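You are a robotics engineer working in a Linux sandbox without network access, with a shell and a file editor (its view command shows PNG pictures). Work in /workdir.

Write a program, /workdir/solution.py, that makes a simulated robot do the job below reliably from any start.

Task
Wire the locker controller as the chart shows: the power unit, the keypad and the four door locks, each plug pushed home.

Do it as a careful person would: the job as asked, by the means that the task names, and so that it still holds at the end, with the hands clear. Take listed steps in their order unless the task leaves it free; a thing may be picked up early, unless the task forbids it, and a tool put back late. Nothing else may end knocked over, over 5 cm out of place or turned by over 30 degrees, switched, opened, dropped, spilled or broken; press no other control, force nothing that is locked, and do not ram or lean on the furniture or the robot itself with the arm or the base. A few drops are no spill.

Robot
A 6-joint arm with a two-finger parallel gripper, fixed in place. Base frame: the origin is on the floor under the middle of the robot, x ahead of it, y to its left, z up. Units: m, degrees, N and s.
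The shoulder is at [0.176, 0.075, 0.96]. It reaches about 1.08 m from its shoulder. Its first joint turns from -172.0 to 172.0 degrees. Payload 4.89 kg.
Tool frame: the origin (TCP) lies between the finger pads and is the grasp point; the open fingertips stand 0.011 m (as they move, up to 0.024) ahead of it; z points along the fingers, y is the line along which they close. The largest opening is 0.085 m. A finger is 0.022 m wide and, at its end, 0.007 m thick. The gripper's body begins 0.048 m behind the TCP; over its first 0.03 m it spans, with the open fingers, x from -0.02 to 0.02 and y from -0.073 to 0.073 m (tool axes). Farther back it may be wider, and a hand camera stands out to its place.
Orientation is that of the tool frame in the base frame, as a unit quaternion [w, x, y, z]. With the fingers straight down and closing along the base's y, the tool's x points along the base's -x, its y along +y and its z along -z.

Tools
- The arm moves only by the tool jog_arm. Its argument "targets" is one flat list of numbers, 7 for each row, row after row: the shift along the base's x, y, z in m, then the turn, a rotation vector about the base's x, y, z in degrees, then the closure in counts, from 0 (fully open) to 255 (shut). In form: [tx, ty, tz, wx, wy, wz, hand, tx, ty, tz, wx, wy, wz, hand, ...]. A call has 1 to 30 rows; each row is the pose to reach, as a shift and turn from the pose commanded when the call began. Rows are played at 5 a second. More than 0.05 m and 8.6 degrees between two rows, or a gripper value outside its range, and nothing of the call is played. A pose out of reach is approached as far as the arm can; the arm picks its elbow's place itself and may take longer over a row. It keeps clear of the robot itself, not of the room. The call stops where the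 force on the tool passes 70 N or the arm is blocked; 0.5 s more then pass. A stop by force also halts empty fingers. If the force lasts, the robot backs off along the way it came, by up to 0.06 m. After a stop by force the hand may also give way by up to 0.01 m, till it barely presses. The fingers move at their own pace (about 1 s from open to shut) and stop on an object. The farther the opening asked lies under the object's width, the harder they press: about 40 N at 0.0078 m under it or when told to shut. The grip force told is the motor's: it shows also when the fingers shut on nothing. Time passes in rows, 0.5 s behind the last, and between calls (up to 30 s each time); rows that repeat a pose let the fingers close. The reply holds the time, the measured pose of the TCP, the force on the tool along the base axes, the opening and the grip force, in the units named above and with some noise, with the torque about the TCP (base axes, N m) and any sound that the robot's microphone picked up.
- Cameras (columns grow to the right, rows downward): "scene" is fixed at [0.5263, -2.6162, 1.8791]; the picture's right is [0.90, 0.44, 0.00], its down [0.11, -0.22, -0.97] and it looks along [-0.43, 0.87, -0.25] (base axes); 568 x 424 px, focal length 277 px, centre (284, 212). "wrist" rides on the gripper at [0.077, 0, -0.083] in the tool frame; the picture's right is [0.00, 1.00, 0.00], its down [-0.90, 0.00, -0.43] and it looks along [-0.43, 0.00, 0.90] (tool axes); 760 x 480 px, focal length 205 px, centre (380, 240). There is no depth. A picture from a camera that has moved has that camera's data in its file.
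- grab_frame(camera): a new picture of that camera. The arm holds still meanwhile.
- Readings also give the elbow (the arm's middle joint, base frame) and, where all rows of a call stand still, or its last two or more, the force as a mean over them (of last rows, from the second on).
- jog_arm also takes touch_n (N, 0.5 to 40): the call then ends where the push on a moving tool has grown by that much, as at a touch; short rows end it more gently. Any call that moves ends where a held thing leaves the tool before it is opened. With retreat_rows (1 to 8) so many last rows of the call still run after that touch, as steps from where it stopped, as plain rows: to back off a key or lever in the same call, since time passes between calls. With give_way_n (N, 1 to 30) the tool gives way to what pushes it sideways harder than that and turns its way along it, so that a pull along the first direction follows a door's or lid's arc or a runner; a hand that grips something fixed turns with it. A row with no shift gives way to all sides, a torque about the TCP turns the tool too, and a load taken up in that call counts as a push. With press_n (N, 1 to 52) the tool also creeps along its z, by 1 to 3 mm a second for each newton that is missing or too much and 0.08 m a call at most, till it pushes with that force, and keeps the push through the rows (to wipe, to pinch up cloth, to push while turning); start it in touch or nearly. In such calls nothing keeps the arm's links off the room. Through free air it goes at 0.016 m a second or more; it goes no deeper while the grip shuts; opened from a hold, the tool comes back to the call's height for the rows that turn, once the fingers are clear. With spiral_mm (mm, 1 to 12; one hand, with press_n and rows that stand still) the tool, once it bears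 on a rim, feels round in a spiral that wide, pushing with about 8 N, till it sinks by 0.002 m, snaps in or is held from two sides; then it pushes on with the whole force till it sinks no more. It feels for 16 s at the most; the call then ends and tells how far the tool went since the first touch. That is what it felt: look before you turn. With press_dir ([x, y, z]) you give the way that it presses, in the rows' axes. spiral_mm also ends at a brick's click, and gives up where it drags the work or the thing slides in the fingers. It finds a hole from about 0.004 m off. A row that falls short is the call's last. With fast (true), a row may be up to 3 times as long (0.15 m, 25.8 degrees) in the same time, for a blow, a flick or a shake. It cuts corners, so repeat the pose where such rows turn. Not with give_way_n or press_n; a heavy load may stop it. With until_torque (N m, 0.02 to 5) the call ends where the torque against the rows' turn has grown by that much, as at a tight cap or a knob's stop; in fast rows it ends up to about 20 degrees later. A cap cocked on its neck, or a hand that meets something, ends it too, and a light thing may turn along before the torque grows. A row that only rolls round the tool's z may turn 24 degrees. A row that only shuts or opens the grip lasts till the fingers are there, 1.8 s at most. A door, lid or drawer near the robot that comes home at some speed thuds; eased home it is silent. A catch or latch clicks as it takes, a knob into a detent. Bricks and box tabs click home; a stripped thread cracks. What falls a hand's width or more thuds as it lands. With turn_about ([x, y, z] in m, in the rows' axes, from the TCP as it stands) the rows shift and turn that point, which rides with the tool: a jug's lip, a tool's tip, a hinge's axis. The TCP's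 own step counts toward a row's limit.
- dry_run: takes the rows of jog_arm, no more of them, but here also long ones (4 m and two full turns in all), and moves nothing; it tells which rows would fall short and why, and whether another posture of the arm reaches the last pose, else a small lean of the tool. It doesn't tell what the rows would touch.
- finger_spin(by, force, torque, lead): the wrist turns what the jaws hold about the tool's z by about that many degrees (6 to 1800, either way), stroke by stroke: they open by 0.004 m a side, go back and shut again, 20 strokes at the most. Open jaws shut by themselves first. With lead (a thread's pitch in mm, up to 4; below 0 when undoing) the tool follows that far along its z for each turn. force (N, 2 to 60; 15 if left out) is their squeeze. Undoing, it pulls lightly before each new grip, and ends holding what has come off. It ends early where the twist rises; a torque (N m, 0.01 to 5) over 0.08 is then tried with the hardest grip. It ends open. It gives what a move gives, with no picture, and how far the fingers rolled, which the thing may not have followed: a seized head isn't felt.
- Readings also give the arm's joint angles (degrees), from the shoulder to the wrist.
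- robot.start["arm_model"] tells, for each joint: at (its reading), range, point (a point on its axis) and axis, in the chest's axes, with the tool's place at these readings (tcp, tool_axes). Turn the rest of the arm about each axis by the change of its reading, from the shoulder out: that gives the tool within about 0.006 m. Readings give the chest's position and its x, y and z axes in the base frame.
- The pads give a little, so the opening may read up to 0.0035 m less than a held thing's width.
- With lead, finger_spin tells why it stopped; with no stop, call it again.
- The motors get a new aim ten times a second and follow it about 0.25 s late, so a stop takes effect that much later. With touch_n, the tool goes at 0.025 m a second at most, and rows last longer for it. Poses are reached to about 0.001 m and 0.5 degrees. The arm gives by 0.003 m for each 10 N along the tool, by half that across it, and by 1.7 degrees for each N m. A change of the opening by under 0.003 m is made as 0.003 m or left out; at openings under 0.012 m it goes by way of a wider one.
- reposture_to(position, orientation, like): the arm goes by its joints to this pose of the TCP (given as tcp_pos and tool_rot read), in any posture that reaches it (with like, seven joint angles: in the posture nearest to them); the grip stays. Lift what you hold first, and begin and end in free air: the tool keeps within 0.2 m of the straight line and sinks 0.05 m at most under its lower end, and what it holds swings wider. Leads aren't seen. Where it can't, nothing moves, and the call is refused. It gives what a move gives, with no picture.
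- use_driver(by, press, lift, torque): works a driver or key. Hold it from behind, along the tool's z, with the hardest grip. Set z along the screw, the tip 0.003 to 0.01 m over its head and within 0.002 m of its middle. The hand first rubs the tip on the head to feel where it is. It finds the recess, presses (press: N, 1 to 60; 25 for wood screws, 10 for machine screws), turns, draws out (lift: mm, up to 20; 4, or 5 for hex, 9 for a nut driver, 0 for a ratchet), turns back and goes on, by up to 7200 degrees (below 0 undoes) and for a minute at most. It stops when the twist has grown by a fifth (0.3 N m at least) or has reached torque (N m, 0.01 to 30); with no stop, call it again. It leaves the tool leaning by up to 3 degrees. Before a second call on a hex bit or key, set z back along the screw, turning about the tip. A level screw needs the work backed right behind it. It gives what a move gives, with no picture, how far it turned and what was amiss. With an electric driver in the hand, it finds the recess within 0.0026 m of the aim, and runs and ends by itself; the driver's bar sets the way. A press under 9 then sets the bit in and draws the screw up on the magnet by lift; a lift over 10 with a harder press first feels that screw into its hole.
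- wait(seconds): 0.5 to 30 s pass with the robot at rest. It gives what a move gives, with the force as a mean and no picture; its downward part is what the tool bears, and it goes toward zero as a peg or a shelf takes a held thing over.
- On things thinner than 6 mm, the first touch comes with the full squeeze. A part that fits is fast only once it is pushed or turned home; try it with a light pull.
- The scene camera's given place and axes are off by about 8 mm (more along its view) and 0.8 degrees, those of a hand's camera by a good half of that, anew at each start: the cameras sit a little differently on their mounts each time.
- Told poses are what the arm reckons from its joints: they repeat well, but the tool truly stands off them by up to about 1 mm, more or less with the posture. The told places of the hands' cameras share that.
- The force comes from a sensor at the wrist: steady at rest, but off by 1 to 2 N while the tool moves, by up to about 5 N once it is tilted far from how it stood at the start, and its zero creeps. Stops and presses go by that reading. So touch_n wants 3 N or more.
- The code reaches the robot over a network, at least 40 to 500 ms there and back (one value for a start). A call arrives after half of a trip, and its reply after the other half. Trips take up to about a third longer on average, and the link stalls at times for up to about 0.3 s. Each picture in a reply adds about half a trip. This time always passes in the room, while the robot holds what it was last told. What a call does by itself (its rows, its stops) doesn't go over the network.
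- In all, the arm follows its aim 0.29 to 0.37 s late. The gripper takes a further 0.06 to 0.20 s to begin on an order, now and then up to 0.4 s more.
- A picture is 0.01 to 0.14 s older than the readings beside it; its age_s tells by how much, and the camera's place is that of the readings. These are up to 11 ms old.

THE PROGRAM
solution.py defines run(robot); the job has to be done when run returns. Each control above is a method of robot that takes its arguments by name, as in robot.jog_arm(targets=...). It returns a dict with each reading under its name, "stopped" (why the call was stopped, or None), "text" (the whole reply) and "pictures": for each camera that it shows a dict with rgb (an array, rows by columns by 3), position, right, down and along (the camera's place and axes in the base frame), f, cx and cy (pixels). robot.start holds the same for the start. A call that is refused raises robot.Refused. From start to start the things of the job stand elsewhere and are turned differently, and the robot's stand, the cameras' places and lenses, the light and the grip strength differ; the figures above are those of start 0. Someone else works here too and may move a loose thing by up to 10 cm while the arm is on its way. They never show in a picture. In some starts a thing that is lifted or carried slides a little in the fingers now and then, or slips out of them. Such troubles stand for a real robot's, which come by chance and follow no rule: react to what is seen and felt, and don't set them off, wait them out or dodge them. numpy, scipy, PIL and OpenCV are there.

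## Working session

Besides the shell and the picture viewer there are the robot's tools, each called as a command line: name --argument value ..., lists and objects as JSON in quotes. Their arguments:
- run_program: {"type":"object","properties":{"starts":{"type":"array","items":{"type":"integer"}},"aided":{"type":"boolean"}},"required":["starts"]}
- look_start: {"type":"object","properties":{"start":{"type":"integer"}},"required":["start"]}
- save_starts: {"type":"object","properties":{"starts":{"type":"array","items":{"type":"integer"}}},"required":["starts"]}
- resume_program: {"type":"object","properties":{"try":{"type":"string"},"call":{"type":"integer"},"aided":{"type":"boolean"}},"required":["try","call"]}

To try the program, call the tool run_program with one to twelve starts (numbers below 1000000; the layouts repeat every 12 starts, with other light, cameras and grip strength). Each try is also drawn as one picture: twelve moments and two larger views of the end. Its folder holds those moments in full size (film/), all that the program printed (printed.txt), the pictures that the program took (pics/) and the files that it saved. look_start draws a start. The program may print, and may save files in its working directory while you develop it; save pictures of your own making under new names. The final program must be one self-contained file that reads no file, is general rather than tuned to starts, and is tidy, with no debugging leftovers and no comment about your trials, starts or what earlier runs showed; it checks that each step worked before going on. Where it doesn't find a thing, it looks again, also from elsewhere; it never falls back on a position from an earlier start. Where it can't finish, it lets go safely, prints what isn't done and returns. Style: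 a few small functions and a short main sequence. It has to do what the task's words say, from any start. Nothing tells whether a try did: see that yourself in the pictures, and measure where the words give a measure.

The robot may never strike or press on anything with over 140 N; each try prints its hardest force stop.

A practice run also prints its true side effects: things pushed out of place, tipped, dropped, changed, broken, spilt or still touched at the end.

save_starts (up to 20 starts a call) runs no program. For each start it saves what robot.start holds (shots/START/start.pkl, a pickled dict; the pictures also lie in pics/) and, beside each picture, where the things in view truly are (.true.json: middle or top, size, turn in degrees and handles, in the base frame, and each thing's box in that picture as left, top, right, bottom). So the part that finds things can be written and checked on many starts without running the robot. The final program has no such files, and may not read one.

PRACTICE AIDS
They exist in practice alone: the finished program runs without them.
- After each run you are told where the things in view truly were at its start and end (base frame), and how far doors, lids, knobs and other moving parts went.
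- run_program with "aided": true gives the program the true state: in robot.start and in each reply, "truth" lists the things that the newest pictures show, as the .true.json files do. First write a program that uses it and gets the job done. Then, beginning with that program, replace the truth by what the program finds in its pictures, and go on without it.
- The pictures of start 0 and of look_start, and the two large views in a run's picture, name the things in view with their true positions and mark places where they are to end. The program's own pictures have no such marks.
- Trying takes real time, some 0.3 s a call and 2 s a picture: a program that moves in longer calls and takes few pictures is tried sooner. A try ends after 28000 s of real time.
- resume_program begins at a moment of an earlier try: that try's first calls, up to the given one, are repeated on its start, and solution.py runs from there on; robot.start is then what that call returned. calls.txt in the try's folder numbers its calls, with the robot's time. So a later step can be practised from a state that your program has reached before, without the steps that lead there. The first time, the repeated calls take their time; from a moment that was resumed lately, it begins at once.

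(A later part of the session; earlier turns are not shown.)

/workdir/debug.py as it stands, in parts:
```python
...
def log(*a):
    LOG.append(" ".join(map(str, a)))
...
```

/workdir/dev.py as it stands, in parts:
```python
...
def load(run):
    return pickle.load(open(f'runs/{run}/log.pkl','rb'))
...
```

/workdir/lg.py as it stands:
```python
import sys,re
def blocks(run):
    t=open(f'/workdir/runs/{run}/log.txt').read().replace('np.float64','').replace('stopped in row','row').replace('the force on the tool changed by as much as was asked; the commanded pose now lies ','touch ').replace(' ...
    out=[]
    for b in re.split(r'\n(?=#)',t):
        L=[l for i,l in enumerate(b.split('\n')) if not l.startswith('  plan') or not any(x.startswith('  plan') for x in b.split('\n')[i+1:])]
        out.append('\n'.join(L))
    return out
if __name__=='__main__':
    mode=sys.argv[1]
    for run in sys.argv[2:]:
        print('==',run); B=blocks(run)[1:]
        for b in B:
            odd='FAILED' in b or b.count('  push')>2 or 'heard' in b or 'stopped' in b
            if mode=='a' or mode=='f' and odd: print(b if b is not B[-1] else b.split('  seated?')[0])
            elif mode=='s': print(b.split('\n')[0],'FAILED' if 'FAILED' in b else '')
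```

run_program --starts '[73107,73100,73101,73102,73103,73104,73105,73106,73108,73109,73110,73111]' --aided true

```text
start 73107: the program ran to its end; ended at 914 s after 440 calls; force stops 0; side effects: none; picture: runs/054_start73107/film.png
truly, at the start (base frame, m): black lead middle [0.607, 0.348, 0.743]; black plug middle [0.498, 0.497, 0.747], turned 36.0 degrees; red lead middle [0.536, 0.273, 0.743]; red plug middle [0.426, 0.425, 0.747], turned 35.0 degrees; red plug middle [0.643, 0.119, 0.747], turned -145.0 degrees; yellow lead middle [0.465, 0.325, 0.743]; yellow plug middle [0.373, 0.488, 0.747], turned 31.0 degrees; yellow plug middle [0.566, 0.167, 0.747], turned -149.0 degrees; blue lead middle [0.883, -0.107, 0.743]; blue plug middle [0.79, 0.056, 0.747], turned 29.0 degrees; blue plug middle [0.973, -0.271, 0.747], turned -151.0 degrees
truly, at the end (base frame, m): black lead middle [0.58, 0.361, 0.76]; black plug middle [0.725, 0.301, 0.772], turned -45.0 degrees; white lead middle [0.926, 0.014, 0.76]; white plug middle [0.867, 0.159, 0.772], turned -45.0 degrees; white plug middle [1.071, -0.046, 0.772], turned -46.0 degrees; red lead middle [0.695, 0.218, 0.758]; red plug middle [0.84, 0.189, 0.772], turned -45.0 degrees; yellow lead middle [0.637, 0.28, 0.757]; yellow plug middle [0.783, 0.246, 0.772], turned -45.0 degrees; green lead middle [0.785, 0.129, 0.755]; green plug middle [0.755, 0.274, 0.772], turned -45.0 degrees; green plug middle [0.928, 0.101, 0.772], turned -45.0 degrees; blue lead middle [0.847, 0.072, 0.756]; blue plug middle [0.811, 0.217, 0.772], turned -45.0 degrees; blue plug middle [0.992, 0.037, 0.772], turned -45.0 degrees
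failures 1
All twelve plugs are home.

start 73100: the program ran to its end; ended at 943 s after 489 calls; force stops 1, the hardest at 100 N; side effects: none; picture: runs/054_start73100/film.png
truly, at the start (base frame, m): black lead middle [0.819, -0.228, 0.743]; black plug middle [0.942, -0.089, 0.747], turned -42.0 degrees; black plug middle [0.695, -0.366, 0.747], turned 138.0 degrees; white lead middle [0.411, -0.606, 0.743]; white plug middle [0.568, -0.507, 0.747], turned -58.0 degrees; white plug middle [0.253, -0.702, 0.747], turned 122.0 degrees; red lead middle [0.72, -0.297, 0.743]; red plug middle [0.846, -0.158, 0.747], turned -42.0 degrees; red plug middle [0.592, -0.435, 0.747], turned 138.0 degrees; yellow lead middle [0.734, -0.114, 0.743]; yellow plug middle [0.871, 0.014, 0.747], turned -47.0 degrees; yellow plug middle [0.596, -0.24, 0.747], turned 133.0 degrees; green lead middle [0.39, -0.474, 0.744]; green plug middle [0.477, -0.307, 0.747], turned -25.0 degrees; green plug middle [0.272, -0.617, 0.747], turned 133.0 degrees; blue lead middle [0.373, -0.436, 0.743]
truly, at the end (base frame, m): black lead middle [0.749, -0.262, 0.76]; black plug middle [0.895, -0.202, 0.772], turned -134.0 degrees; black plug middle [0.69, -0.407, 0.772], turned -136.0 degrees; white lead middle [0.403, -0.608, 0.76]; white plug middle [0.548, -0.548, 0.772], turned -135.0 degrees; white plug middle [0.343, -0.753, 0.772], turned -136.0 degrees; red lead middle [0.608, -0.378, 0.755]; red plug middle [0.751, -0.348, 0.772], turned -135.0 degrees; red plug middle [0.578, -0.521, 0.772], turned -135.0 degrees; yellow lead middle [0.669, -0.319, 0.759]; yellow plug middle [0.815, -0.285, 0.772], turned -135.0 degrees; green lead middle [0.461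, -0.528, 0.757]; green plug middle [0.606, -0.493, 0.772], turned -135.0 degrees; green plug middle [0.426, -0.673, 0.772], turned -135.0 degrees; blue lead middle [0.519, -0.465, 0.757]; blue plug middle [0.49, -0.61, 0.772], turned -136.0 degrees
failures 2
All twelve plugs are home.

start 73101: the program ran to its end; ended at 827 s after 433 calls; force stops 0; side effects: none; picture: runs/054_start73101/film.png
truly, at the start (base frame, m): black lead middle [0.542, 0.259, 0.744]; black plug middle [0.398, 0.375, 0.747], turned 51.0 degrees; white lead middle [0.879, -0.041, 0.745]; red lead middle [0.582, 0.206, 0.743]; red plug middle [0.487, 0.368, 0.747], turned 30.0 degrees; red plug middle [0.674, 0.044, 0.747], turned -150.0 degrees; yellow lead middle [0.444, 0.239, 0.743]; yellow plug middle [0.295, 0.353, 0.747], turned 52.0 degrees; yellow plug middle [0.592, 0.124, 0.747], turned -128.0 degrees; blue lead middle [0.771, -0.098, 0.743]; blue plug middle [0.622, 0.015, 0.747], turned 53.0 degrees
truly, at the end (base frame, m): black plug middle [0.69, 0.195, 0.772], turned -46.0 degrees; white lead middle [0.889, -0.092, 0.76]; white plug middle [0.831, 0.053, 0.772], turned -44.0 degrees; white plug middle [1.036, -0.152, 0.772], turned -46.0 degrees; red lead middle [0.661, 0.112, 0.755]; red plug middle [0.804, 0.083, 0.772], turned -45.0 degrees; yellow lead middle [0.602, 0.175, 0.759]; yellow plug middle [0.748, 0.14, 0.772], turned -45.0 degrees; green lead middle [0.815, -0.033, 0.755]; green plug middle [0.776, 0.111, 0.772], turned -45.0 degrees; green plug middle [0.956, -0.069, 0.772], turned -45.0 degrees; blue lead middle [0.747, 0.023, 0.76]; blue plug middle [0.719, 0.168, 0.772], turned -44.0 degrees; blue plug middle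 [0.893, -0.005, 0.772], turned -45.0 degrees
failures 1
All twelve plugs are home.

start 73102: the program ran to its end; ended at 837 s after 411 calls; force stops 0; side effects: none; picture: runs/054_start73102/film.png
truly, at the start (base frame, m): black lead middle [0.549, 0.37, 0.743]; black plug middle [0.42, 0.503, 0.747], turned 44.0 degrees; black plug middle [0.677, 0.235, 0.747], turned -136.0 degrees; white lead middle [0.842, -0.005, 0.743]; white plug middle [0.722, 0.135, 0.747], turned 40.0 degrees; red lead middle [0.492, 0.305, 0.743]; red plug middle [0.359, 0.438, 0.747], turned 45.0 degrees; red plug middle [0.623, 0.172, 0.747], turned -135.0 degrees; yellow lead middle [0.401, 0.214, 0.743]; yellow plug middle [0.271, 0.35, 0.747], turned 43.0 degrees; yellow plug middle [0.528, 0.077, 0.747], turned -137.0 degrees; blue plug middle [0.707, 0.08, 0.747], turned 35.0 degrees; blue plug middle [0.924, -0.226, 0.747], turned -145.0 degrees
truly, at the end (base frame, m): white lead middle [0.892, -0.021, 0.758]; white plug middle [0.831, 0.124, 0.772], turned -45.0 degrees; white plug middle [1.036, -0.081, 0.772], turned -46.0 degrees; red lead middle [0.603, 0.245, 0.756]; red plug middle [0.748, 0.21, 0.772], turned -45.0 degrees; yellow lead middle [0.66, 0.182, 0.759]; yellow plug middle [0.804, 0.154, 0.772], turned -45.0 degrees; green lead middle [0.824, 0.068, 0.761]; green plug middle [0.776, 0.182, 0.772], turned -45.0 degrees; green plug middle [0.956, 0.002, 0.772], turned -46.0 degrees; blue lead middle [0.748, 0.095, 0.756]; blue plug middle [0.72, 0.239, 0.772], turned -45.0 degrees; blue plug middle [0.893, 0.065, 0.772], turned -45.0 degrees
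failures 0
All twelve plugs are home.

start 73103: the program ran to its end; ended at 872 s after 416 calls; force stops 0; side effects: none; picture: runs/054_start73103/film.png
truly, at the start (base frame, m): black lead middle [0.602, 0.292, 0.743]; black plug middle [0.466, 0.419, 0.747], turned 47.0 degrees; white lead middle [0.79, 0.043, 0.743]; white plug middle [0.651, 0.165, 0.747], turned 48.0 degrees; red lead middle [0.427, 0.344, 0.743]; red plug middle [0.326, 0.503, 0.747], turned 32.0 degrees; red plug middle [0.526, 0.186, 0.747], turned -148.0 degrees; yellow lead middle [0.446, 0.148, 0.743]; yellow plug middle [0.316, 0.283, 0.747], turned 44.0 degrees; yellow plug middle [0.574, 0.011, 0.747], turned -136.0 degrees; green plug middle [0.754, 0.032, 0.747], turned 57.0 degrees; blue lead middle [0.808, -0.145, 0.743]; blue plug middle [0.671, -0.016, 0.747], turned 46.0 degrees
truly, at the end (base frame, m): white lead middle [0.856, 0.013, 0.76]; white plug middle [0.796, 0.159, 0.772], turned -44.0 degrees; white plug middle [1.001, -0.046, 0.772], turned -45.0 degrees; red plug middle [0.712, 0.246, 0.772], turned -45.0 degrees; yellow lead middle [0.624, 0.217, 0.76]; yellow plug middle [0.769, 0.189, 0.772], turned -45.0 degrees; green lead middle [0.776, 0.071, 0.756]; green plug middle [0.741, 0.217, 0.772], turned -45.0 degrees; green plug middle [0.921, 0.037, 0.772], turned -46.0 degrees; blue lead middle [0.713, 0.13, 0.757]; blue plug middle [0.857, 0.101, 0.772], turned -46.0 degrees; wiring chart middle [0.917, 0.376, 0.873], turned -53.0 degrees
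failures 0
All twelve plugs are home.

start 73104: the program ran to its end; ended at 879 s after 432 calls; force stops 0; side effects: none; picture: runs/054_start73104/film.png
truly, at the start (base frame, m): black lead middle [0.532, 0.328, 0.743]; black plug middle [0.406, 0.464, 0.747], turned 43.0 degrees; black plug middle [0.657, 0.19, 0.747], turned -137.0 degrees; white lead middle [0.9, -0.049, 0.743]; white plug middle [0.747, 0.056, 0.747], turned 55.0 degrees; white plug middle [1.052, -0.156, 0.747], turned -125.0 degrees; red lead middle [0.49, 0.295, 0.743]; red plug middle [0.368, 0.438, 0.747], turned 43.0 degrees; red plug middle [0.624, 0.164, 0.747], turned -137.0 degrees; yellow lead middle [0.639, 0.191, 0.743]; yellow plug middle [0.483, 0.295, 0.747], turned 56.0 degrees; yellow plug middle [0.794, 0.085, 0.747], turned -124.0 degrees; green lead middle [0.755, -0.088, 0.745]; green plug middle [0.641, 0.061, 0.747], turned 34.0 degrees; green plug middle [0.852, -0.249, 0.747], turned -146.0 degrees; blue lead middle [0.85, -0.154, 0.743]
truly, at the end (base frame, m): black lead middle [0.582, 0.293, 0.759]; black plug middle [0.725, 0.23, 0.772], turned -46.0 degrees; white lead middle [0.926, -0.057, 0.76]; white plug middle [0.867, 0.089, 0.772], turned -45.0 degrees; white plug middle [1.071, -0.116, 0.772], turned -46.0 degrees; red lead middle [0.636, 0.21, 0.759]; red plug middle [0.783, 0.175, 0.772], turned -46.0 degrees; yellow lead middle [0.695, 0.148, 0.755]; yellow plug middle [0.84, 0.118, 0.772], turned -45.0 degrees; green lead middle [0.784, 0.058, 0.759]; green plug middle [0.755, 0.203, 0.772], turned -45.0 degrees; green plug middle [0.928, 0.03, 0.772], turned -45.0 degrees; blue lead middle [0.846, 0.001,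 0.76]; blue plug middle [0.812, 0.147, 0.772], turned -45.0 degrees; blue plug middle [0.992, -0.034, 0.772], turned -45.0 degrees; wiring chart middle [1.027, 0.341, 0.873], turned -36.0 degrees
failures 1
All twelve plugs are home.

start 73105: the program ran to its end; ended at 820 s after 427 calls; force stops 0; side effects: none; picture: runs/054_start73105/film.png
truly, at the start (base frame, m): black lead middle [0.568, 0.297, 0.743]; black plug middle [0.422, 0.412, 0.747], turned 51.0 degrees; black plug middle [0.712, 0.18, 0.747], turned -129.0 degrees; white lead middle [0.89, -0.011, 0.743]; white plug middle [0.787, 0.143, 0.747], turned 33.0 degrees; white plug middle [0.991, -0.167, 0.747], turned -147.0 degrees; red lead middle [0.484, 0.278, 0.743]; red plug middle [0.361, 0.421, 0.747], turned 41.0 degrees; red plug middle [0.605, 0.135, 0.747], turned -139.0 degrees; yellow lead middle [0.491, 0.154, 0.743]; yellow plug middle [0.361, 0.289, 0.747], turned 44.0 degrees; yellow plug middle [0.62, 0.018, 0.747], turned -136.0 degrees; green lead middle [0.876, -0.078, 0.743]; green plug middle [0.771, 0.077, 0.747], turned 34.0 degrees; green plug middle [0.979, -0.235, 0.747], turned -146.0 degrees; blue lead middle [0.903, -0.168, 0.743]
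truly, at the end (base frame, m): black plug middle [0.725, 0.23, 0.772], turned -45.0 degrees; white lead middle [0.926, -0.057, 0.76]; white plug middle [0.867, 0.089, 0.772], turned -45.0 degrees; white plug middle [1.071, -0.116, 0.772], turned -46.0 degrees; red lead middle [0.638, 0.21, 0.758]; red plug middle [0.783, 0.175, 0.772], turned -45.0 degrees; yellow lead middle [0.695, 0.147, 0.759]; yellow plug middle [0.84, 0.118, 0.772], turned -45.0 degrees; green lead middle [0.785, 0.059, 0.754]; green plug middle [0.755, 0.203, 0.772], turned -45.0 degrees; green plug middle [0.928, 0.03, 0.772], turned -45.0 degrees; blue lead middle [0.846, 0.001, 0.756]; blue plug middle [0.812, 0.147, 0.772], turned -45.0 degrees; blue plug middle [0.992, -0.034, 0.772], turned -45.0 degrees; wiring chart middle [1.024, 0.304, 0.873], turned -43.0 degrees
failures 1
All twelve plugs are home.

start 73106: the program ran to its end; ended at 822 s after 399 calls; force stops 0; side effects: none; picture: runs/054_start73106/film.png
truly, at the start (base frame, m): black lead middle [0.645, 0.34, 0.743]; black plug middle [0.52, 0.477, 0.747], turned 42.0 degrees; black plug middle [0.768, 0.201, 0.747], turned -138.0 degrees; white plug middle [0.783, 0.098, 0.747], turned 50.0 degrees; white plug middle [1.066, -0.141, 0.747], turned -130.0 degrees; red lead middle [0.513, 0.277, 0.743]; red plug middle [0.377, 0.407, 0.747], turned 46.0 degrees; red plug middle [0.647, 0.147, 0.747], turned -134.0 degrees; yellow lead middle [0.422, 0.33, 0.743]; yellow plug middle [0.301, 0.474, 0.747], turned 43.0 degrees; yellow plug middle [0.558, 0.2, 0.747], turned -137.0 degrees; green plug middle [0.704, 0.166, 0.747], turned 40.0 degrees
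truly, at the end (base frame, m): black lead middle [0.58, 0.361, 0.76]; black plug middle [0.725, 0.301, 0.772], turned -45.0 degrees; white lead middle [0.926, 0.014, 0.761]; white plug middle [0.867, 0.159, 0.772], turned -45.0 degrees; white plug middle [1.072, -0.046, 0.772], turned -46.0 degrees; red lead middle [0.696, 0.218, 0.756]; red plug middle [0.84, 0.189, 0.772], turned -45.0 degrees; yellow lead middle [0.637, 0.28, 0.759]; yellow plug middle [0.783, 0.246, 0.772], turned -45.0 degrees; green lead middle [0.782, 0.127, 0.755]; green plug middle [0.755, 0.274, 0.772], turned -45.0 degrees; green plug middle [0.928, 0.101, 0.772], turned -45.0 degrees; blue lead middle [0.845, 0.072, 0.76]; blue plug middle [0.811, 0.217, 0.772], turned -45.0 degrees; blue plug middle [0.992, 0.037, 0.772], turned -45.0 degrees; wiring chart middle [1.058, 0.383, 0.873], turned -39.0 degrees
failures 0
All twelve plugs are home.

start 73108: the program ran to its end; ended at 833 s after 439 calls; force stops 0; side effects: none; picture: runs/054_start73108/film.png
truly, at the start (base frame, m): black lead middle [0.603, 0.325, 0.743]; black plug middle [0.467, 0.452, 0.747], turned 47.0 degrees; black plug middle [0.737, 0.197, 0.747], turned -133.0 degrees; white lead middle [0.917, -0.001, 0.743]; white plug middle [0.781, 0.126, 0.747], turned 46.0 degrees; white plug middle [1.051, -0.13, 0.747], turned -134.0 degrees; red lead middle [0.561, 0.221, 0.743]; red plug middle [0.399, 0.317, 0.747], turned 59.0 degrees; red plug middle [0.72, 0.123, 0.747], turned -121.0 degrees; yellow lead middle [0.406, 0.292, 0.743]; yellow plug middle [0.519, 0.142, 0.747], turned -145.0 degrees; green lead middle [0.806, 0.059, 0.743]; green plug middle [0.663, 0.18, 0.747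], turned 50.0 degrees; green plug middle [0.949, -0.062, 0.747], turned -128.0 degrees; blue lead middle [0.883, -0.155, 0.743]; blue plug middle [0.733, -0.042, 0.747], turned 53.0 degrees
truly, at the end (base frame, m): white lead middle [0.891, -0.022, 0.76]; white plug middle [0.831, 0.124, 0.772], turned -44.0 degrees; white plug middle [1.036, -0.081, 0.772], turned -46.0 degrees; red lead middle [0.66, 0.183, 0.756]; red plug middle [0.804, 0.154, 0.772], turned -46.0 degrees; yellow lead middle [0.601, 0.244, 0.759]; yellow plug middle [0.748, 0.21, 0.772], turned -45.0 degrees; green lead middle [0.749, 0.094, 0.755]; green plug middle [0.72, 0.238, 0.772], turned -45.0 degrees; green plug middle [0.893, 0.065, 0.772], turned -45.0 degrees; blue lead middle [0.81, 0.036, 0.759]; blue plug middle [0.776, 0.182, 0.772], turned -45.0 degrees; blue plug middle [0.956, 0.002, 0.772], turned -45.0 degrees
failures 1
All twelve plugs are home.

start 73109: the program ran to its end; ended at 908 s after 419 calls; force stops 0; side effects: none; picture: runs/054_start73109/film.png
truly, at the start (base frame, m): black lead middle [0.577, 0.275, 0.743]; black plug middle [0.72, 0.155, 0.747], turned -130.0 degrees; white lead middle [0.784, 0.062, 0.743]; white plug middle [0.63, 0.16, 0.747], turned 62.0 degrees; white plug middle [0.934, -0.045, 0.747], turned -125.0 degrees; red lead middle [0.418, 0.283, 0.743]; red plug middle [0.555, 0.156, 0.747], turned -133.0 degrees; yellow lead middle [0.393, 0.217, 0.743]; yellow plug middle [0.517, 0.077, 0.747], turned -138.0 degrees; green lead middle [0.857, -0.027, 0.743]; green plug middle [0.7, 0.067, 0.747], turned 65.0 degrees; green plug middle [1.012, -0.128, 0.747], turned -122.0 degrees; blue lead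 middle [0.663, -0.018, 0.743]; blue plug middle [0.539, 0.123, 0.747], turned 41.0 degrees; blue plug middle [0.786, -0.159, 0.747], turned -139.0 degrees
truly, at the end (base frame, m): white lead middle [0.856, 0.014, 0.76]; white plug middle [0.796, 0.159, 0.772], turned -44.0 degrees; white plug middle [1.001, -0.046, 0.772], turned -45.0 degrees; red lead middle [0.567, 0.281, 0.756]; red plug middle [0.712, 0.246, 0.772], turned -45.0 degrees; yellow lead middle [0.624, 0.217, 0.759]; yellow plug middle [0.769, 0.189, 0.772], turned -45.0 degrees; green lead middle [0.776, 0.072, 0.756]; green plug middle [0.741, 0.217, 0.772], turned -45.0 degrees; green plug middle [0.921, 0.037, 0.772], turned -45.0 degrees; blue lead middle [0.713, 0.13, 0.757]; blue plug middle [0.684, 0.274, 0.772], turned -45.0 degrees; blue plug middle [0.857, 0.101, 0.772], turned -45.0 degrees
failures 0
All twelve plugs are home.

start 73110: the program ran to its end; ended at 1080 s after 496 calls; force stops 0; side effects: none; picture: runs/054_start73110/film.png
truly, at the start (base frame, m): black lead middle [0.554, 0.382, 0.743]; black plug middle [0.705, 0.274, 0.747], turned -125.0 degrees; white lead middle [0.785, 0.089, 0.743]; white plug middle [0.669, 0.233, 0.747], turned 38.0 degrees; white plug middle [0.899, -0.057, 0.747], turned -142.0 degrees; red lead middle [0.474, 0.288, 0.743]; red plug middle [0.609, 0.158, 0.747], turned -133.0 degrees; yellow lead middle [0.394, 0.293, 0.743]; yellow plug middle [0.524, 0.158, 0.747], turned -136.0 degrees; green lead middle [0.77, 0.043, 0.743]; green plug middle [0.651, 0.188, 0.747], turned 39.0 degrees; green plug middle [0.886, -0.104, 0.747], turned -141.0 degrees; blue lead middle [0.866, -0.059, 0.743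]; blue plug middle [0.707, 0.04, 0.747], turned 58.0 degrees; blue plug middle [1.024, -0.16, 0.747], turned -122.0 degrees
truly, at the end (base frame, m): white lead middle [0.891, 0.049, 0.76]; white plug middle [0.831, 0.194, 0.772], turned -44.0 degrees; white plug middle [1.036, -0.01, 0.772], turned -46.0 degrees; red lead middle [0.66, 0.253, 0.756]; red plug middle [0.804, 0.224, 0.772], turned -46.0 degrees; yellow lead middle [0.602, 0.315, 0.759]; yellow plug middle [0.748, 0.281, 0.772], turned -45.0 degrees; green lead middle [0.754, 0.16, 0.755]; green plug middle [0.72, 0.309, 0.772], turned -43.0 degrees; green plug middle [0.893, 0.136, 0.772], turned -45.0 degrees; blue lead middle [0.81, 0.107, 0.76]; blue plug middle [0.776, 0.253, 0.772], turned -45.0 degrees; blue plug middle [0.956, 0.072, 0.772], turned -45.0 degrees
failures 2
All twelve plugs are home.

start 73111: the program ran to its end; ended at 862 s after 408 calls; force stops 0; side effects: none; picture: runs/054_start73111/film.png
truly, at the start (base frame, m): black lead middle [0.544, 0.385, 0.743]; black plug middle [0.428, 0.529, 0.747], turned 38.0 degrees; black plug middle [0.66, 0.242, 0.747], turned -143.0 degrees; white lead middle [0.882, 0.095, 0.743]; white plug middle [0.764, 0.237, 0.747], turned 39.0 degrees; white plug middle [0.999, -0.049, 0.747], turned -141.0 degrees; red lead middle [0.532, 0.27, 0.743]; red plug middle [0.381, 0.383, 0.747], turned 53.0 degrees; red plug middle [0.68, 0.156, 0.747], turned -127.0 degrees; yellow lead middle [0.466, 0.391, 0.744]; yellow plug middle [0.638, 0.317, 0.748], turned -109.0 degrees; green lead middle [0.868, -0.013, 0.744]; green plug middle [0.74, 0.121, 0.747], turned 43.0 degrees; green plug middle [0.999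, -0.143, 0.747], turned -136.0 degrees; blue lead middle [0.908, -0.042, 0.743]; blue plug middle [0.819, 0.121, 0.747], turned 29.0 degrees
truly, at the end (base frame, m): black lead middle [0.58, 0.361, 0.76]; black plug middle [0.725, 0.301, 0.772], turned -45.0 degrees; white lead middle [0.929, 0.015, 0.755]; white plug middle [0.867, 0.159, 0.772], turned -45.0 degrees; white plug middle [1.072, -0.046, 0.772], turned -45.0 degrees; red lead middle [0.696, 0.217, 0.759]; red plug middle [0.84, 0.189, 0.772], turned -45.0 degrees; yellow lead middle [0.638, 0.281, 0.756]; yellow plug middle [0.783, 0.246, 0.772], turned -45.0 degrees; green lead middle [0.784, 0.129, 0.757]; green plug middle [0.755, 0.274, 0.772], turned -45.0 degrees; green plug middle [0.928, 0.101, 0.772], turned -45.0 degrees; blue lead middle [0.846, 0.072, 0.756]; blue plug middle [0.812, 0.217, 0.772], turned -45.0 degrees; blue plug middle [0.992, 0.037, 0.772], turned -45.0 degrees; wiring chart middle [1.015, 0.388, 0.873], turned -47.0 degrees
failures 0
All twelve plugs are home.
```

```bash
cd /workdir && python3 lg.py f 054_start73100 | cut -c1-200; python3 lg.py f 054_start73107 054_start73101 054_start73104 054_start73105 054_start73108 054_start73110 | grep -v "  look" | cut -c1-170
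```

```text
== 054_start73100
# KEYS white(-28,-56,77d s1.02) call 45 of 12
  look ['white(-29,-56,77d s1.10)'] ['white(-29,-56,77d s1.02)']
  both white(-29,-56,77d s0.93) [-28.7 -56.1 0.0 y77.0] 0.0 truth [-1.0 1.1 -1.0 y-0 t90]
  plan [  3.  10. -10.]
  take [0.2 -0.1 -0.3 y0.2 p-0.1 r0.1]
  width 0.0171 [ 0.5 -0.2  0.1]
  lifted 0.0171
  standoff 0 0.0171 truth [-0.9 0.5 -1.3 y1 t90] [  0.561 -15.102]
  push [-6.2 -0.2 -0.4 y-0.1 p0.3 r0.2] [-2.2  0.5  2.2]  22
  push [-8.8 0.8 -0.1 y0.3 p0.3 r0.2] [ 0.1  0.6 -0.5]  22
  push [-6.2 0.7 -0.2 y0.3 p0.7 r0.3] [-3.7  2.5  2.5]  22
  push [-8.5 0.2 -0.5 y-0.1 p0.1 r0.3] [-3.5 -0.4 -0.8]  22
  push [-6.2 0.0 0.3 y-0.0 p-0.3 r-0.1] [-0.8  0.2  0.9]  22
  push [-8.4 0.4 -1.0 y0.1 p0.6 r0.3] [-1.6  0.4 -0.5]  22
  push [-8.5 -0.2 0.4 y0.0 p0.7 r0.1] [-1.2  0.6 -0.4]  22
  put down at [-120.0 -56.1 7.5 y77.0]
  FAILED
# lock 2 red(-79,385,91d s0.93) call 129 of 11
  look ['red(-80,385,92d s0.91)'] ['red(-80,385,92d s0.92)']
  both red(-80,384,92d s0.62) [-79.8 384.2 0.0 y92.3] 0.0 truth [0.4 -0.1 -1.0 y-0 t90]
  plan [ 0. 10.  0.]
  take [0.4 -0.7 -2.8 y0.1 p-0.1 r0.1]
   stopped: row 1: the force on the tool passed its limit at 100 N (the readings are from after the s [-0.6  0.1 -0.4] {} call 140
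  width 0.0203 [-0.6  0.1 -0.4]
  drag red [-70.6 250.2 3.0 y65.0] call 144
  take [0.2 -0.3 -0.1 y-0.1 p-0.2 r0.2]
  width 0.0029 [-0.1  0.6  0.6]
  FAILED
== 054_start73107
# KEYS white(-69,-60,75d s0.81) call 130 of 9
  both white(-69,-60,75d s0.84) [-68.7 -59.9 0.0 y75.2] 0.0 truth [0.3 -1.0 0.4 y-0 t90]
  plan [ 0. 10.  0.]
   stopped: row 14: the force on the tool changed by as much as was asked; the commanded pose now lie [-0.6 -0.1  1.9] {'touch_n': 8} call 137
  take [-2.3 -0.1 -7.4 y0.1 p-0.3 r0.0]
  width 0.0 [-0.6 -0.1  1.9]
  drag white [-75.3 -153.9 3.0 y-77.4] call 141
  take [0.2 -0.0 0.4 y-0.1 p-0.4 r-0.1]
  width 0.0033 [-0.6 -0.5  0.6]
  FAILED
# A green(-109,-110,70d s0.97) call 185 of 8
  both green(-109,-110,71d s0.59) [-109.0 -110.2 0.0 y70.9] 0.0 truth [0.6 -1.1 0.4 y0 t90]
  plan [ 0. 10.  0.]
  take [-0.1 -0.7 -3.9 y-0.1 p0.4 r-0.1]
  width 0.0159 [ 0.6  0.1 29.8]
   stopped: row 2: touch [-0.5 -0.9  4.3] {'touch_n': 10} call 197
  lifted 0.0159
  standoff 0 0.0159 truth [2.2 0.0 1.1 y0 t91] [  0.572 -36.604]
  push [-3.1 -0.4 -0.5 y0.3 p0.5 r-0.5] [ 2.7 -1.4 -0.9]  22
  push [4.4 -0.3 -1.0 y0.0 p2.1 r0.3] [-5.   1.6  3. ]  snap 40
  push [4.4 -0.3 -0.6 y0.1 p3.8 r0.5] [-5.4  1.1  2.9]  snap 40
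  seated? [0.7 -0.3 0.0 y0.3] 0.57 1.0 truth [1.1 -0.0 1.9 y0 t88]
# lock 4 blue(-243,-479,-106d s0.98) call 277 of 5
  both blue(-242,-479,-106d s0.81) [-242.3 -479.1 0.0 y-106.0] 0.0 truth [-0.8 0.7 0.4 y0 t90]
  plan [ 0.1 16.   0. ]
  take [-0.4 -0.7 0.3 y0.4 p0.2 r0.1]
  width 0.0159 [-0.4 -0.  -0.3]
  lifted 0.0159
  standoff 0 0.0159 truth [-0.0 -0.0 1.5 y-0 t90] [  0.755 -55.706]
  push [-0.2 -0.4 -0.1 y0.1 p0.2 r-0.2] [ 5.4 -2.   0.1]  22
  push [2.0 -0.4 -0.3 y-0.1 p1.7 r0.3] [-2.8  2.   3.2]  snap 40
  push [2.9 -0.2 -0.7 y0.1 p3.6 r0.9] [-3.   1.6  3. ]  snap 40
  seated? [0.0 -0.3 0.0 y-0.6] 0.67 1.0 truth [1.6 -0.3 0.9 y0 t90]
# lock 3 green(-112,-178,-56d s0.97) call 333 of 3
  both green(-111,-177,-56d s0.68) [-111.2 -177.2 0.0 y-55.7] 0.0 truth [0.6 0.8 0.4 y-0 t90]
  plan [ 0. 10.  0.]
  take [-0.1 0.3 -0.2 y0.0 p-0.0 r0.1]
  width 0.0159 [-0.1 -0.1  1.4]
  lifted 0.0159
  standoff 0 0.0159 truth [1.4 0.3 1.2 y-0 t90] [  0.711 -50.967]
  push [-4.4 -0.5 -0.3 y0.3 p0.6 r-0.1] [-1.8 -0.6  0. ]  22
  push [0.4 -0.4 -0.2 y0.1 p1.7 r0.5] [-3.8  1.5  2.2]  snap 40
  push [2.1 -0.4 -1.0 y0.1 p4.0 r1.1] [-1.8  0.5  2.1]  snap 40
  seated? [0.4 -0.6 0.0 y-0.5] 0.54 1.0 truth [1.5 0.3 0.9 y0 t90]
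# B yellow(-232,12,-154d s1.03) call 388 of 1
  both yellow(-232,12,-154d s0.90) [-231.8 11.7 0.0 y-154.4] 0.0 truth [-0.3 0.5 0.4 y0 t90]
  plan [ 0. 10.  0.]
  take [0.0 0.1 -0.3 y0.3 p0.0 r0.6]
  width 0.0159 [-1.3 -0.7 -1.3]
  lifted 0.0159
  standoff 0 0.0159 truth [0.7 0.4 0.4 y-0 t90] [  0.592 -39.768]
  push [-1.5 -0.4 -0.1 y0.0 p0.2 r-0.2] [ 2.5 -1.  -0.5]  22
  push [1.0 -0.4 -0.2 y0.0 p2.1 r0.2] [-3.2  0.9  1.3]  snap 40
  push [2.4 -0.3 -1.0 y0.0 p4.2 r0.5] [-1.  -1.   2.4]  snap 40

== 054_start73101
# lock 3 blue(-143,-342,-86d s1.07) call 189 of 7
  both blue(-142,-343,-87d s0.76) [-142.0 -343.5 0.0 y-86.8] 0.0 truth [0.4 -0.8 -0.1 y-0 t90]
  plan [ 0. 10.  0.]
   stopped: row 14: the force on the tool changed by as much as was asked; the commanded pose now lie [0.3 0.1 0.9] {'touch_n': 8} call 196
  take [-2.4 0.0 -10.3 y0.1 p0.0 r-0.2]
  width 0.0 [0.3 0.1 0.9]
  drag blue [-143.9 -273.9 3.0 y78.4] call 200
  take [0.1 0.1 -0.3 y-0.5 p0.0 r-0.0]
  width 0.0028 [ 0.1 -0.2 -0.3]
  FAILED
== 054_start73104
# keypad white(-56,-404,-79d s0.91) call 45 of 12
  both white(-56,-404,-80d s0.84) [-56.0 -404.4 0.0 y-80.1] 0.0 truth [1.0 -0.2 -0.1 y0 t90]
  plan [ 4.8 46.   0. ]
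  take [0.1 -0.1 0.0 y-0.2 p-0.1 r-0.4]
  width 0.016 [ 0.2 -1.6 -0.1]
  lifted 0.016
  standoff -1 0.016 truth [0.3 0.1 0.1 y-1 t90] [  0.796 -67.809]
  push [-8.0 -0.7 0.3 y-1.1 p0.3 r-0.4] [-2.5 -0.7  0.7]  22
  push [-0.0 -1.4 0.4 y-1.1 p0.3 r-1.1] [-1.4 -3.3  1.4]  snap 22
  push [0.3 -1.7 0.5 y-0.9 p1.2 r-0.8] [-2.7 -1.8  2. ]  32
  seated? [0.2 -0.1 0.0 y0.9] 0.83 1.0 truth [0.1 -1.3 0.4 y-0 t89]
# power unit black(-65,328,99d s0.81) call 132 of 9
  both black(-65,328,95d s0.56) [-64.9 327.9 0.0 y95.1] 0.0 truth [-0.9 0.4 2.9 y-178 t90]
  plan [ 0. 10.  0.]
  take [0.4 0.1 -0.2 y0.0 p-0.4 r0.0]
  width 0.0152 [0.1 0.4 0.4]
  lifted 0.0152
  standoff 0 0.0152 truth [-0.0 -0.8 2.0 y-82 t87] [  0.457 -14.893]
  push [-2.5 -0.7 -0.4 y0.3 p0.6 r-0.2] [ 1.9 -0.9 -0.4]  22
  push [0.2 -0.6 -1.3 y-0.0 p1.9 r-0.4] [-2.7 -1.   2.2]  snap 40
  push [2.5 -0.8 -2.5 y-0.1 p4.2 r-0.4] [-3.3 -0.8  2. ]  snap 40
  seated? [0.7 -0.2 0.0 y0.5] 0.67 1.0 truth [-0.3 -1.1 0.4 y20 t90]
# KEYS white(-125,-84,81d s1.02) call 159 of 8
  both white(-126,-84,81d s0.91) [-125.6 -84.4 0.0 y81.3] 0.0 truth [-0.3 -0.4 -0.1 y-0 t90]
  plan [ 0. 10.  0.]
  take [-0.3 0.3 0.3 y0.3 p-0.1 r0.4]
  width 0.016 [ 0.6 -0.3  1. ]
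  lifted 0.016
  standoff 0 0.016 truth [0.4 -0.1 -0.6 y0 t93] [  0.654 -51.538]
  push [-3.0 -0.2 -0.4 y-0.3 p0.6 r0.3] [ 1.9 -1.6 -1.2]  22
  push [0.1 -0.6 0.2 y-0.0 p2.4 r0.6] [-4.5  0.4  2. ]  snap 40
  push [1.4 -0.4 -0.1 y-0.0 p4.5 r1.0] [-1.1  0.   1.2]  snap 40
  seated? [0.6 0.1 0.0 y-0.2] 0.94 1.0 truth [0.9 -0.8 0.4 y-0 t90]
# B red(-133,126,-92d s0.66) call 188 of 7
  both red(-133,126,-92d s0.74) [-132.6 126.3 0.0 y-92.0] 0.34 truth [0.8 0.3 -0.1 y-0 t90]
  plan [ 0. 10.  0.]
  drag red [-129.5 200.2 3.0 y79.1] call 195
  take [0.1 0.4 -0.3 y-0.0 p0.2 r-0.1]
  width 0.0027 [0.6 0.1 0. ]
  FAILED
== 054_start73105
# KEYS white(-32,-4,79d s1.00) call 45 of 12
  both white(-32,-5,79d s0.92) [-32.1 -4.7 0.0 y78.5] 0.0 truth [-0.9 -0.5 0.2 y-1 t90]
  plan [ 1.5 10.  -5. ]
  take [0.0 -0.2 -0.5 y-0.0 p-0.1 r-0.1]
  width 0.0168 [ 0.4 -0.1  0.6]
  lifted 0.0165
  standoff 0 0.0165 truth [0.1 -0.4 0.0 y1 t90] [  0.656 -51.766]
  push [-5.7 -0.5 -0.0 y-0.0 p0.7 r0.6] [-1.4  1.6  1.6]  22
  push [2.9 -0.6 -0.7 y-0.2 p2.3 r0.9] [ 2.7 -0.3  1.9]  snap 40
  push [3.9 -0.7 -0.6 y-0.1 p4.3 r1.5] [-2.7  1.1  2.9]  snap 40
  seated? [0.4 -0.3 0.0 y0.0] 0.87 1.0 truth [1.0 -0.9 0.7 y-0 t90]
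# C blue(-135,-124,83d s0.95) call 183 of 7
  both blue(-135,-124,83d s0.64) [-135.1 -123.9 0.0 y82.8] 0.0 truth [-0.3 -0.6 0.2 y-1 t90]
  plan [ 0. 10.  0.]
  take [-0.4 0.0 0.2 y-0.1 p-0.1 r0.2]
  width 0.016 [-0.  -0.3  1.8]
  lifted 0.016
  standoff 0 0.016 truth [-0.5 -0.1 1.3 y0 t87] [  0.597 -47.813]
  push [-3.6 -0.6 -0.1 y-0.2 p-0.0 r-0.0] [0.6 0.4 0.4]  22
  push [3.0 -0.7 -1.4 y-0.2 p2.0 r0.4] [ 0.5 -0.5  2.7]  snap 40
  push [3.7 -0.6 -1.9 y-0.1 p4.0 r0.9] [-2.   2.3  3.6]  snap 40
  seated? [0.3 -0.5 0.0 y0.2] 0.59 1.0 truth [1.2 -1.1 0.7 y-0 t90]
# A green(-39,98,62d s0.64) call 210 of 6
  both green(-40,98,66d s0.17) [-39.6 98.0 2.7 y66.2 p-8.2 r-0.3] 0.02 truth [-0.5 -1.7 -2.6 y-3 t90]
  plan [107.6  16.    0. ]
  drag green [-71.2 4.2 3.0 y80.7] call 217
  take [0.3 -0.2 0.4 y-0.2 p0.0 r-0.0]
  width 0.0028 [ 0.2 -0.2  0.5]
  FAILED
# lock 4 blue(-169,-302,-98d s1.10) call 318 of 3
  both blue(-168,-302,-99d s0.76) [-167.8 -302.3 0.0 y-98.6] 0.0 truth [0.1 -0.5 0.2 y-0 t90]
  plan [ 0.1 16.   0. ]
  take [-0.2 -0.1 -0.4 y0.1 p0.2 r-0.1]
  width 0.016 [ 0.4 -0.4  0.8]
  lifted 0.016
  standoff 0 0.016 truth [-1.0 -0.4 1.4 y-0 t90] [  0.763 -60.506]
  push [-1.3 -0.4 -0.2 y0.1 p0.5 r0.2] [ 2.9 -0.8  1.1]  22
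  push [1.2 -0.6 -0.7 y-0.0 p1.0 r0.2] [-1.6 -0.5  0.9]  snap 40
  push [2.1 -0.4 -1.0 y-0.2 p2.3 r0.4] [0.5 0.2 2.8]  snap 40
  seated? [-0.1 -0.2 0.0 y-0.5] 0.66 1.0 truth [0.3 -1.1 0.7 y-0 t90]
== 054_start73108
# POWER black(-28,18,-83d s0.67) call 45 of 12
  both black(-29,17,-88d s0.54) [-28.8 17.3 0.0 y-88.0] 0.0 truth [-0.8 0.2 -1.2 y-0 t90]
  plan [ 3. 10. 10.]
  take [0.5 -0.7 0.4 y-0.1 p0.1 r-0.1]
  width 0.0164 [-0.3  1.   2.8]
  lifted 0.0164
  standoff 0 0.0164 truth [-1.0 -0.5 -1.5 y-1 t90] [  0.514 -36.327]
  push [-2.8 0.2 0.2 y-0.3 p0.5 r0.3] [-3.3 -0.4 -0.3]  22
  push [4.2 0.1 -0.6 y0.0 p2.0 r0.2] [-1.3  0.2  3.3]  snap 40
  push [4.6 0.1 -0.8 y0.0 p4.0 r0.4] [-5.7  0.8  4.4]  snap 40
  seated? [0.8 0.1 0.0 y0.7] 0.5 1.0 truth [0.9 0.1 -0.7 y0 t90]
# power unit black(-39,392,71d s0.75) call 136 of 9
  both black(-39,392,71d s0.69) [-38.8 392.2 0.0 y71.3] 0.0 truth [0.7 0.0 -1.2 y-0 t90]
  plan [ 0.1 16.   0. ]
  take [0.4 0.1 0.3 y0.0 p0.2 r0.4]
  width 0.0161 [-0.9 -1.2  1.1]
  lifted 0.0161
  standoff 0 0.0161 truth [1.0 0.6 -1.0 y0 t90] [  0.43 -10.24]
  push [-3.2 0.1 -0.2 y-0.2 p0.5 r0.2] [ 1.1 -1.   0.5]  22
  push [0.3 0.1 -0.5 y-0.2 p1.9 r0.1] [-4.9 -2.3  3.2]  snap 40
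  push [0.9 -0.0 -0.8 y-0.1 p3.9 r0.1] [-5.2 -0.9  3.5]  snap 40
  seated? [1.0 -0.1 0.0 y0.4] 0.68 1.0 truth [0.8 0.2 -0.7 y0 t90]
# D red(-94,-21,-76d s0.76) call 195 of 7
  both red(-94,-21,-76d s0.69) [-93.8 -21.4 0.0 y-76.2] 0.18 truth [-0.5 0.6 -1.2 y0 t90]
  plan [ 0. 10.  0.]
  drag red [-105.2 48.2 3.0 y86.8] call 202
  take [0.3 -0.6 -0.0 y0.1 p-0.2 r-0.1]
  width 0.0023 [-0.6 -0.4 -0.3]
  FAILED
# B yellow(-222,132,-76d s0.90) call 388 of 1
  both yellow(-223,132,-77d s0.84) [-222.6 132.3 0.0 y-76.9] 0.0 truth [-0.1 1.4 -1.2 y-0 t90]
  plan [ 0. 10.  0.]
  take [0.2 -0.7 -0.5 y0.3 p0.1 r-0.3]
  width 0.0161 [ 0.  -0.3 -0.1]
  lifted 0.0161
  standoff 0 0.0161 truth [0.4 -0.1 -0.3 y-0 t90] [  0.549 -42.524]
  push [-1.3 0.1 -0.3 y0.0 p0.4 r0.4] [ 4.3 -0.6 -1.6]  22
  push [0.9 -0.1 -0.7 y-0.1 p1.0 r0.6] [-4.2 -1.1 -0.8]  snap 40
  push [1.9 -0.3 -0.7 y-0.0 p2.2 r0.4] [ 0.  -0.3  2. ]  snap 40

== 054_start73110
# keypad white(-144,-327,-96d s1.09) call 45 of 12
  both white(-144,-326,-97d s0.87) [-144.3 -326.5 0.0 y-97.0] 0.0 truth [0.3 0.2 -0.7 y-0 t90]
  plan [ 0.4 28.   0. ]
  take [-0.1 -0.3 0.1 y-0.0 p-0.0 r0.1]
  width 0.016 [-0.4  0.7 -0.3]
  lifted 0.016
  standoff 0 0.016 truth [0.2 -0.1 0.1 y-0 t90] [  0.778 -60.324]
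  push [-4.1 -0.3 0.0 y0.2 p0.5 r0.7] [-2.4  1.   1.9]  22
  push [0.4 -0.6 -0.4 y0.1 p0.5 r0.6] [-3.7 -0.6  0.7]  snap 40
  push [0.6 -0.6 -0.4 y-0.0 p0.8 r0.4] [-3.9 -0.2  1.6]  snap 40
  seated? [0.8 -0.7 0.0 y-0.2] 0.85 1.0 truth [0.5 -0.1 -0.2 y0 t90]
# lock 3 green(-187,-255,-101d s1.03) call 214 of 6
  both green(-187,-255,-101d s0.82) [-186.8 -255.3 0.0 y-100.5] 0.0 truth [0.1 0.5 0.3 y1 t89]
  plan [ 0. 10.  0.]
  take [-0.4 -0.2 0.1 y0.3 p-0.1 r0.2]
  width 0.016 [0.1 0.3 0.2]
  lifted 0.016
  standoff 0 0.016 truth [-6.6 0.2 0.5 y-0 t89] [  0.68  -48.601]
  push [4.9 -0.2 0.1 y0.2 p0.6 r-0.3] [-1.8  0.1  0.6]  22
  push [4.9 -0.2 0.3 y0.0 p1.7 r-0.2] [-5.4  0.8  3. ]  40
  push [4.7 -0.3 0.0 y0.0 p2.4 r0.3] [-5.7  0.4  2.2]  40
  put down at [-178.0 -207.3 7.5 y-100.5]
   stopped: row 13: the force on the tool changed by as much as was asked; the commanded pose now lie [-2.   2.4  4.3] {'touch_n': 8} call 238
  FAILED
# lock 3 green(-178,-202,-97d s1.01) call 246 of 6
  both green(-178,-200,-97d s0.74) [-178.5 -200.2 0.0 y-96.8] 0.0 truth [-0.6 -0.2 3.3 y-0 t94]
  plan [ 0. 10.  0.]
  take [0.1 -0.6 0.5 y-0.1 p-0.3 r0.1]
  width 0.016 [-0.6  0.3  0.6]
  lifted 0.016
  standoff 0 0.016 truth [-0.6 -0.1 2.9 y-1 t93] [  0.682 -47.889]
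  push [-12.2 -0.7 -0.8 y-0.1 p0.7 r0.2] [-2.   0.6  0.6]  22
  push [-12.3 -1.0 -0.3 y0.1 p0.7 r0.2] [-1.6  0.3  0.4]  22
  push [-12.2 -0.2 -0.4 y-0.3 p0.7 r-0.3] [-2.4  0.6  0.2]  22
  push [-12.2 -0.4 0.2 y0.1 p0.6 r0.3] [-2.3  0.6  0.8]  22
  push [-11.7 -0.5 0.0 y0.1 p0.7 r0.3] [-2.4  0.4  0.7]  22
  push [-12.2 -1.1 0.2 y0.2 p0.3 r0.2] [-2.1  0.6  0.6]  22
  push [-12.2 -0.2 -0.6 y-0.0 p0.5 r0.1] [-2.5  0.8  1.3]  22
  straighten 0.016
   stopped: row 10: the force on the tool changed by as much as was asked; the commanded pose now lie [ 0.8  3.3 -0.8] {'touch_n': 3.5} call 299
  FAILED
# lock 1 yellow(-252,464,89d s0.92) call 416 of 2
  both yellow(-253,464,89d s0.87) [-252.9 464.4 0.0 y89.3] 0.0 truth [0.5 -0.6 -0.7 y-0 t90]
  plan [ 0. 10.  0.]
  take [-0.2 0.0 -0.4 y-0.0 p-0.2 r0.0]
  width 0.016 [-0.1 -1.1  0.4]
  lifted 0.016
  standoff 0 0.016 truth [1.7 -0.0 -1.9 y-0 t94] [  0.503 -15.594]
  push [-6.1 -0.1 -0.1 y0.1 p0.6 r0.3] [-1.1  0.1  1.3]  22
  push [1.3 0.0 0.9 y0.0 p2.1 r0.2] [-2.   0.4  2.4]  snap 40
  push [2.1 0.1 0.7 y-0.0 p3.7 r0.1] [-1.5  0.1  3.4]  snap 40
  seated? [0.8 0.3 0.0 y0.2] 0.91 1.0 truth [-0.1 -0.3 -0.2 y0 t90]
```

```bash
cd /workdir && python3 - <<'EOF'
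import pickle,cv2,numpy as np,glob,re,collections
from lg import blocks
T=[]
for run,lo,hi in (('054_start73100',130,140),('054_start73107',186,196)):
  R=pickle.load(open(f'runs/{run}/rec.pkl','rb'))
  for s in R['shots']:
    if lo<s['call']<hi:
        im=cv2.imdecode(s['pic']['rgb'],1)[...,::-1]
        im=np.ascontiguousarray(cv2.resize(cv2.rotate(im,cv2.ROTATE_180)[190:330,290:470],None,fx=2.2,fy=2.2,interpolation=cv2.INTER_CUBIC))
        cv2.putText(im,str(s['call']),(4,22),0,0.7,(0,0,255),2); T.append(im)
cv2.imwrite('pics/m.png',np.hstack(T))
C=collections.defaultdict(list); F=[]
for f in sorted(glob.glob('runs/*/log.txt')):
    run=f.split('/')[1]
    if int(run[:3])<18 or 37<int(run[:3])<54: continue
    for b in blocks(run)[1:]:
        p=re.findall(r'plan \[ *(\S+) +(\S+) +(\S+) *\]',b.split('  take')[0]); w=re.search(r'lifted (\S+)',b); c=re.search(r'(\w+)\(',b)
        t=re.search(r'take \[\S+ \S+ (\S+).*\n(?:.*stopped.*\n)?  width (\S+) \[ *\S+ +\S+ +(\S+) *\]',b)
        if t and (float(t[1])<-1 and float(t[2])>0 or float(t[3])>6): F.append((run,t[1],t[2],t[3]))
        if p and w and (float(p[-1][2]) or float(w[1])>0.0162):
            C[{'black':'black','white':'white'}.get(c[1],'col'),abs(float(p[-1][2]))].append((w[1],'X' if 'FAILED' in b else b.count(' 22\n')))
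for k in sorted(C): print(k,C[k])
print(F)
EOF
```

```text
('black', 5.0) [('0.0165', 1), ('0.0164', 1), ('0.0163', 1)]
('black', 10.0) [('0.0172', 1), ('0.0164', 1)]
('white', 5.0) [('0.0165', 1), ('0.0159', 1)]
('white', 10.0) [('0.0171', 'X')]
[('018_start25', '-1.4', '0.0024', '13.4'), ('018_start27', '-3.0', '0.016', '9.5'), ('018_start32', '-2.4', '0.016', '10.9'), ('022_start44', '-2.1', '0.016', '7.8'), ('030_start1040', '-2.3', '0.016', '10.2'), ('030_start1047', '-3.9', '0.0161', '24.3'), ('030_start56', '-0.6', '0.016', '7.3'), ('034_start67', '-1.9', '0.0159', '11.9'), ('037_start73100', '-2.4', '0.0159', '9.5'), ('054_start73100', '-2.8', '0.0203', '-0.4'), ('054_start73107', '-3.9', '0.0159', '29.8')]
```

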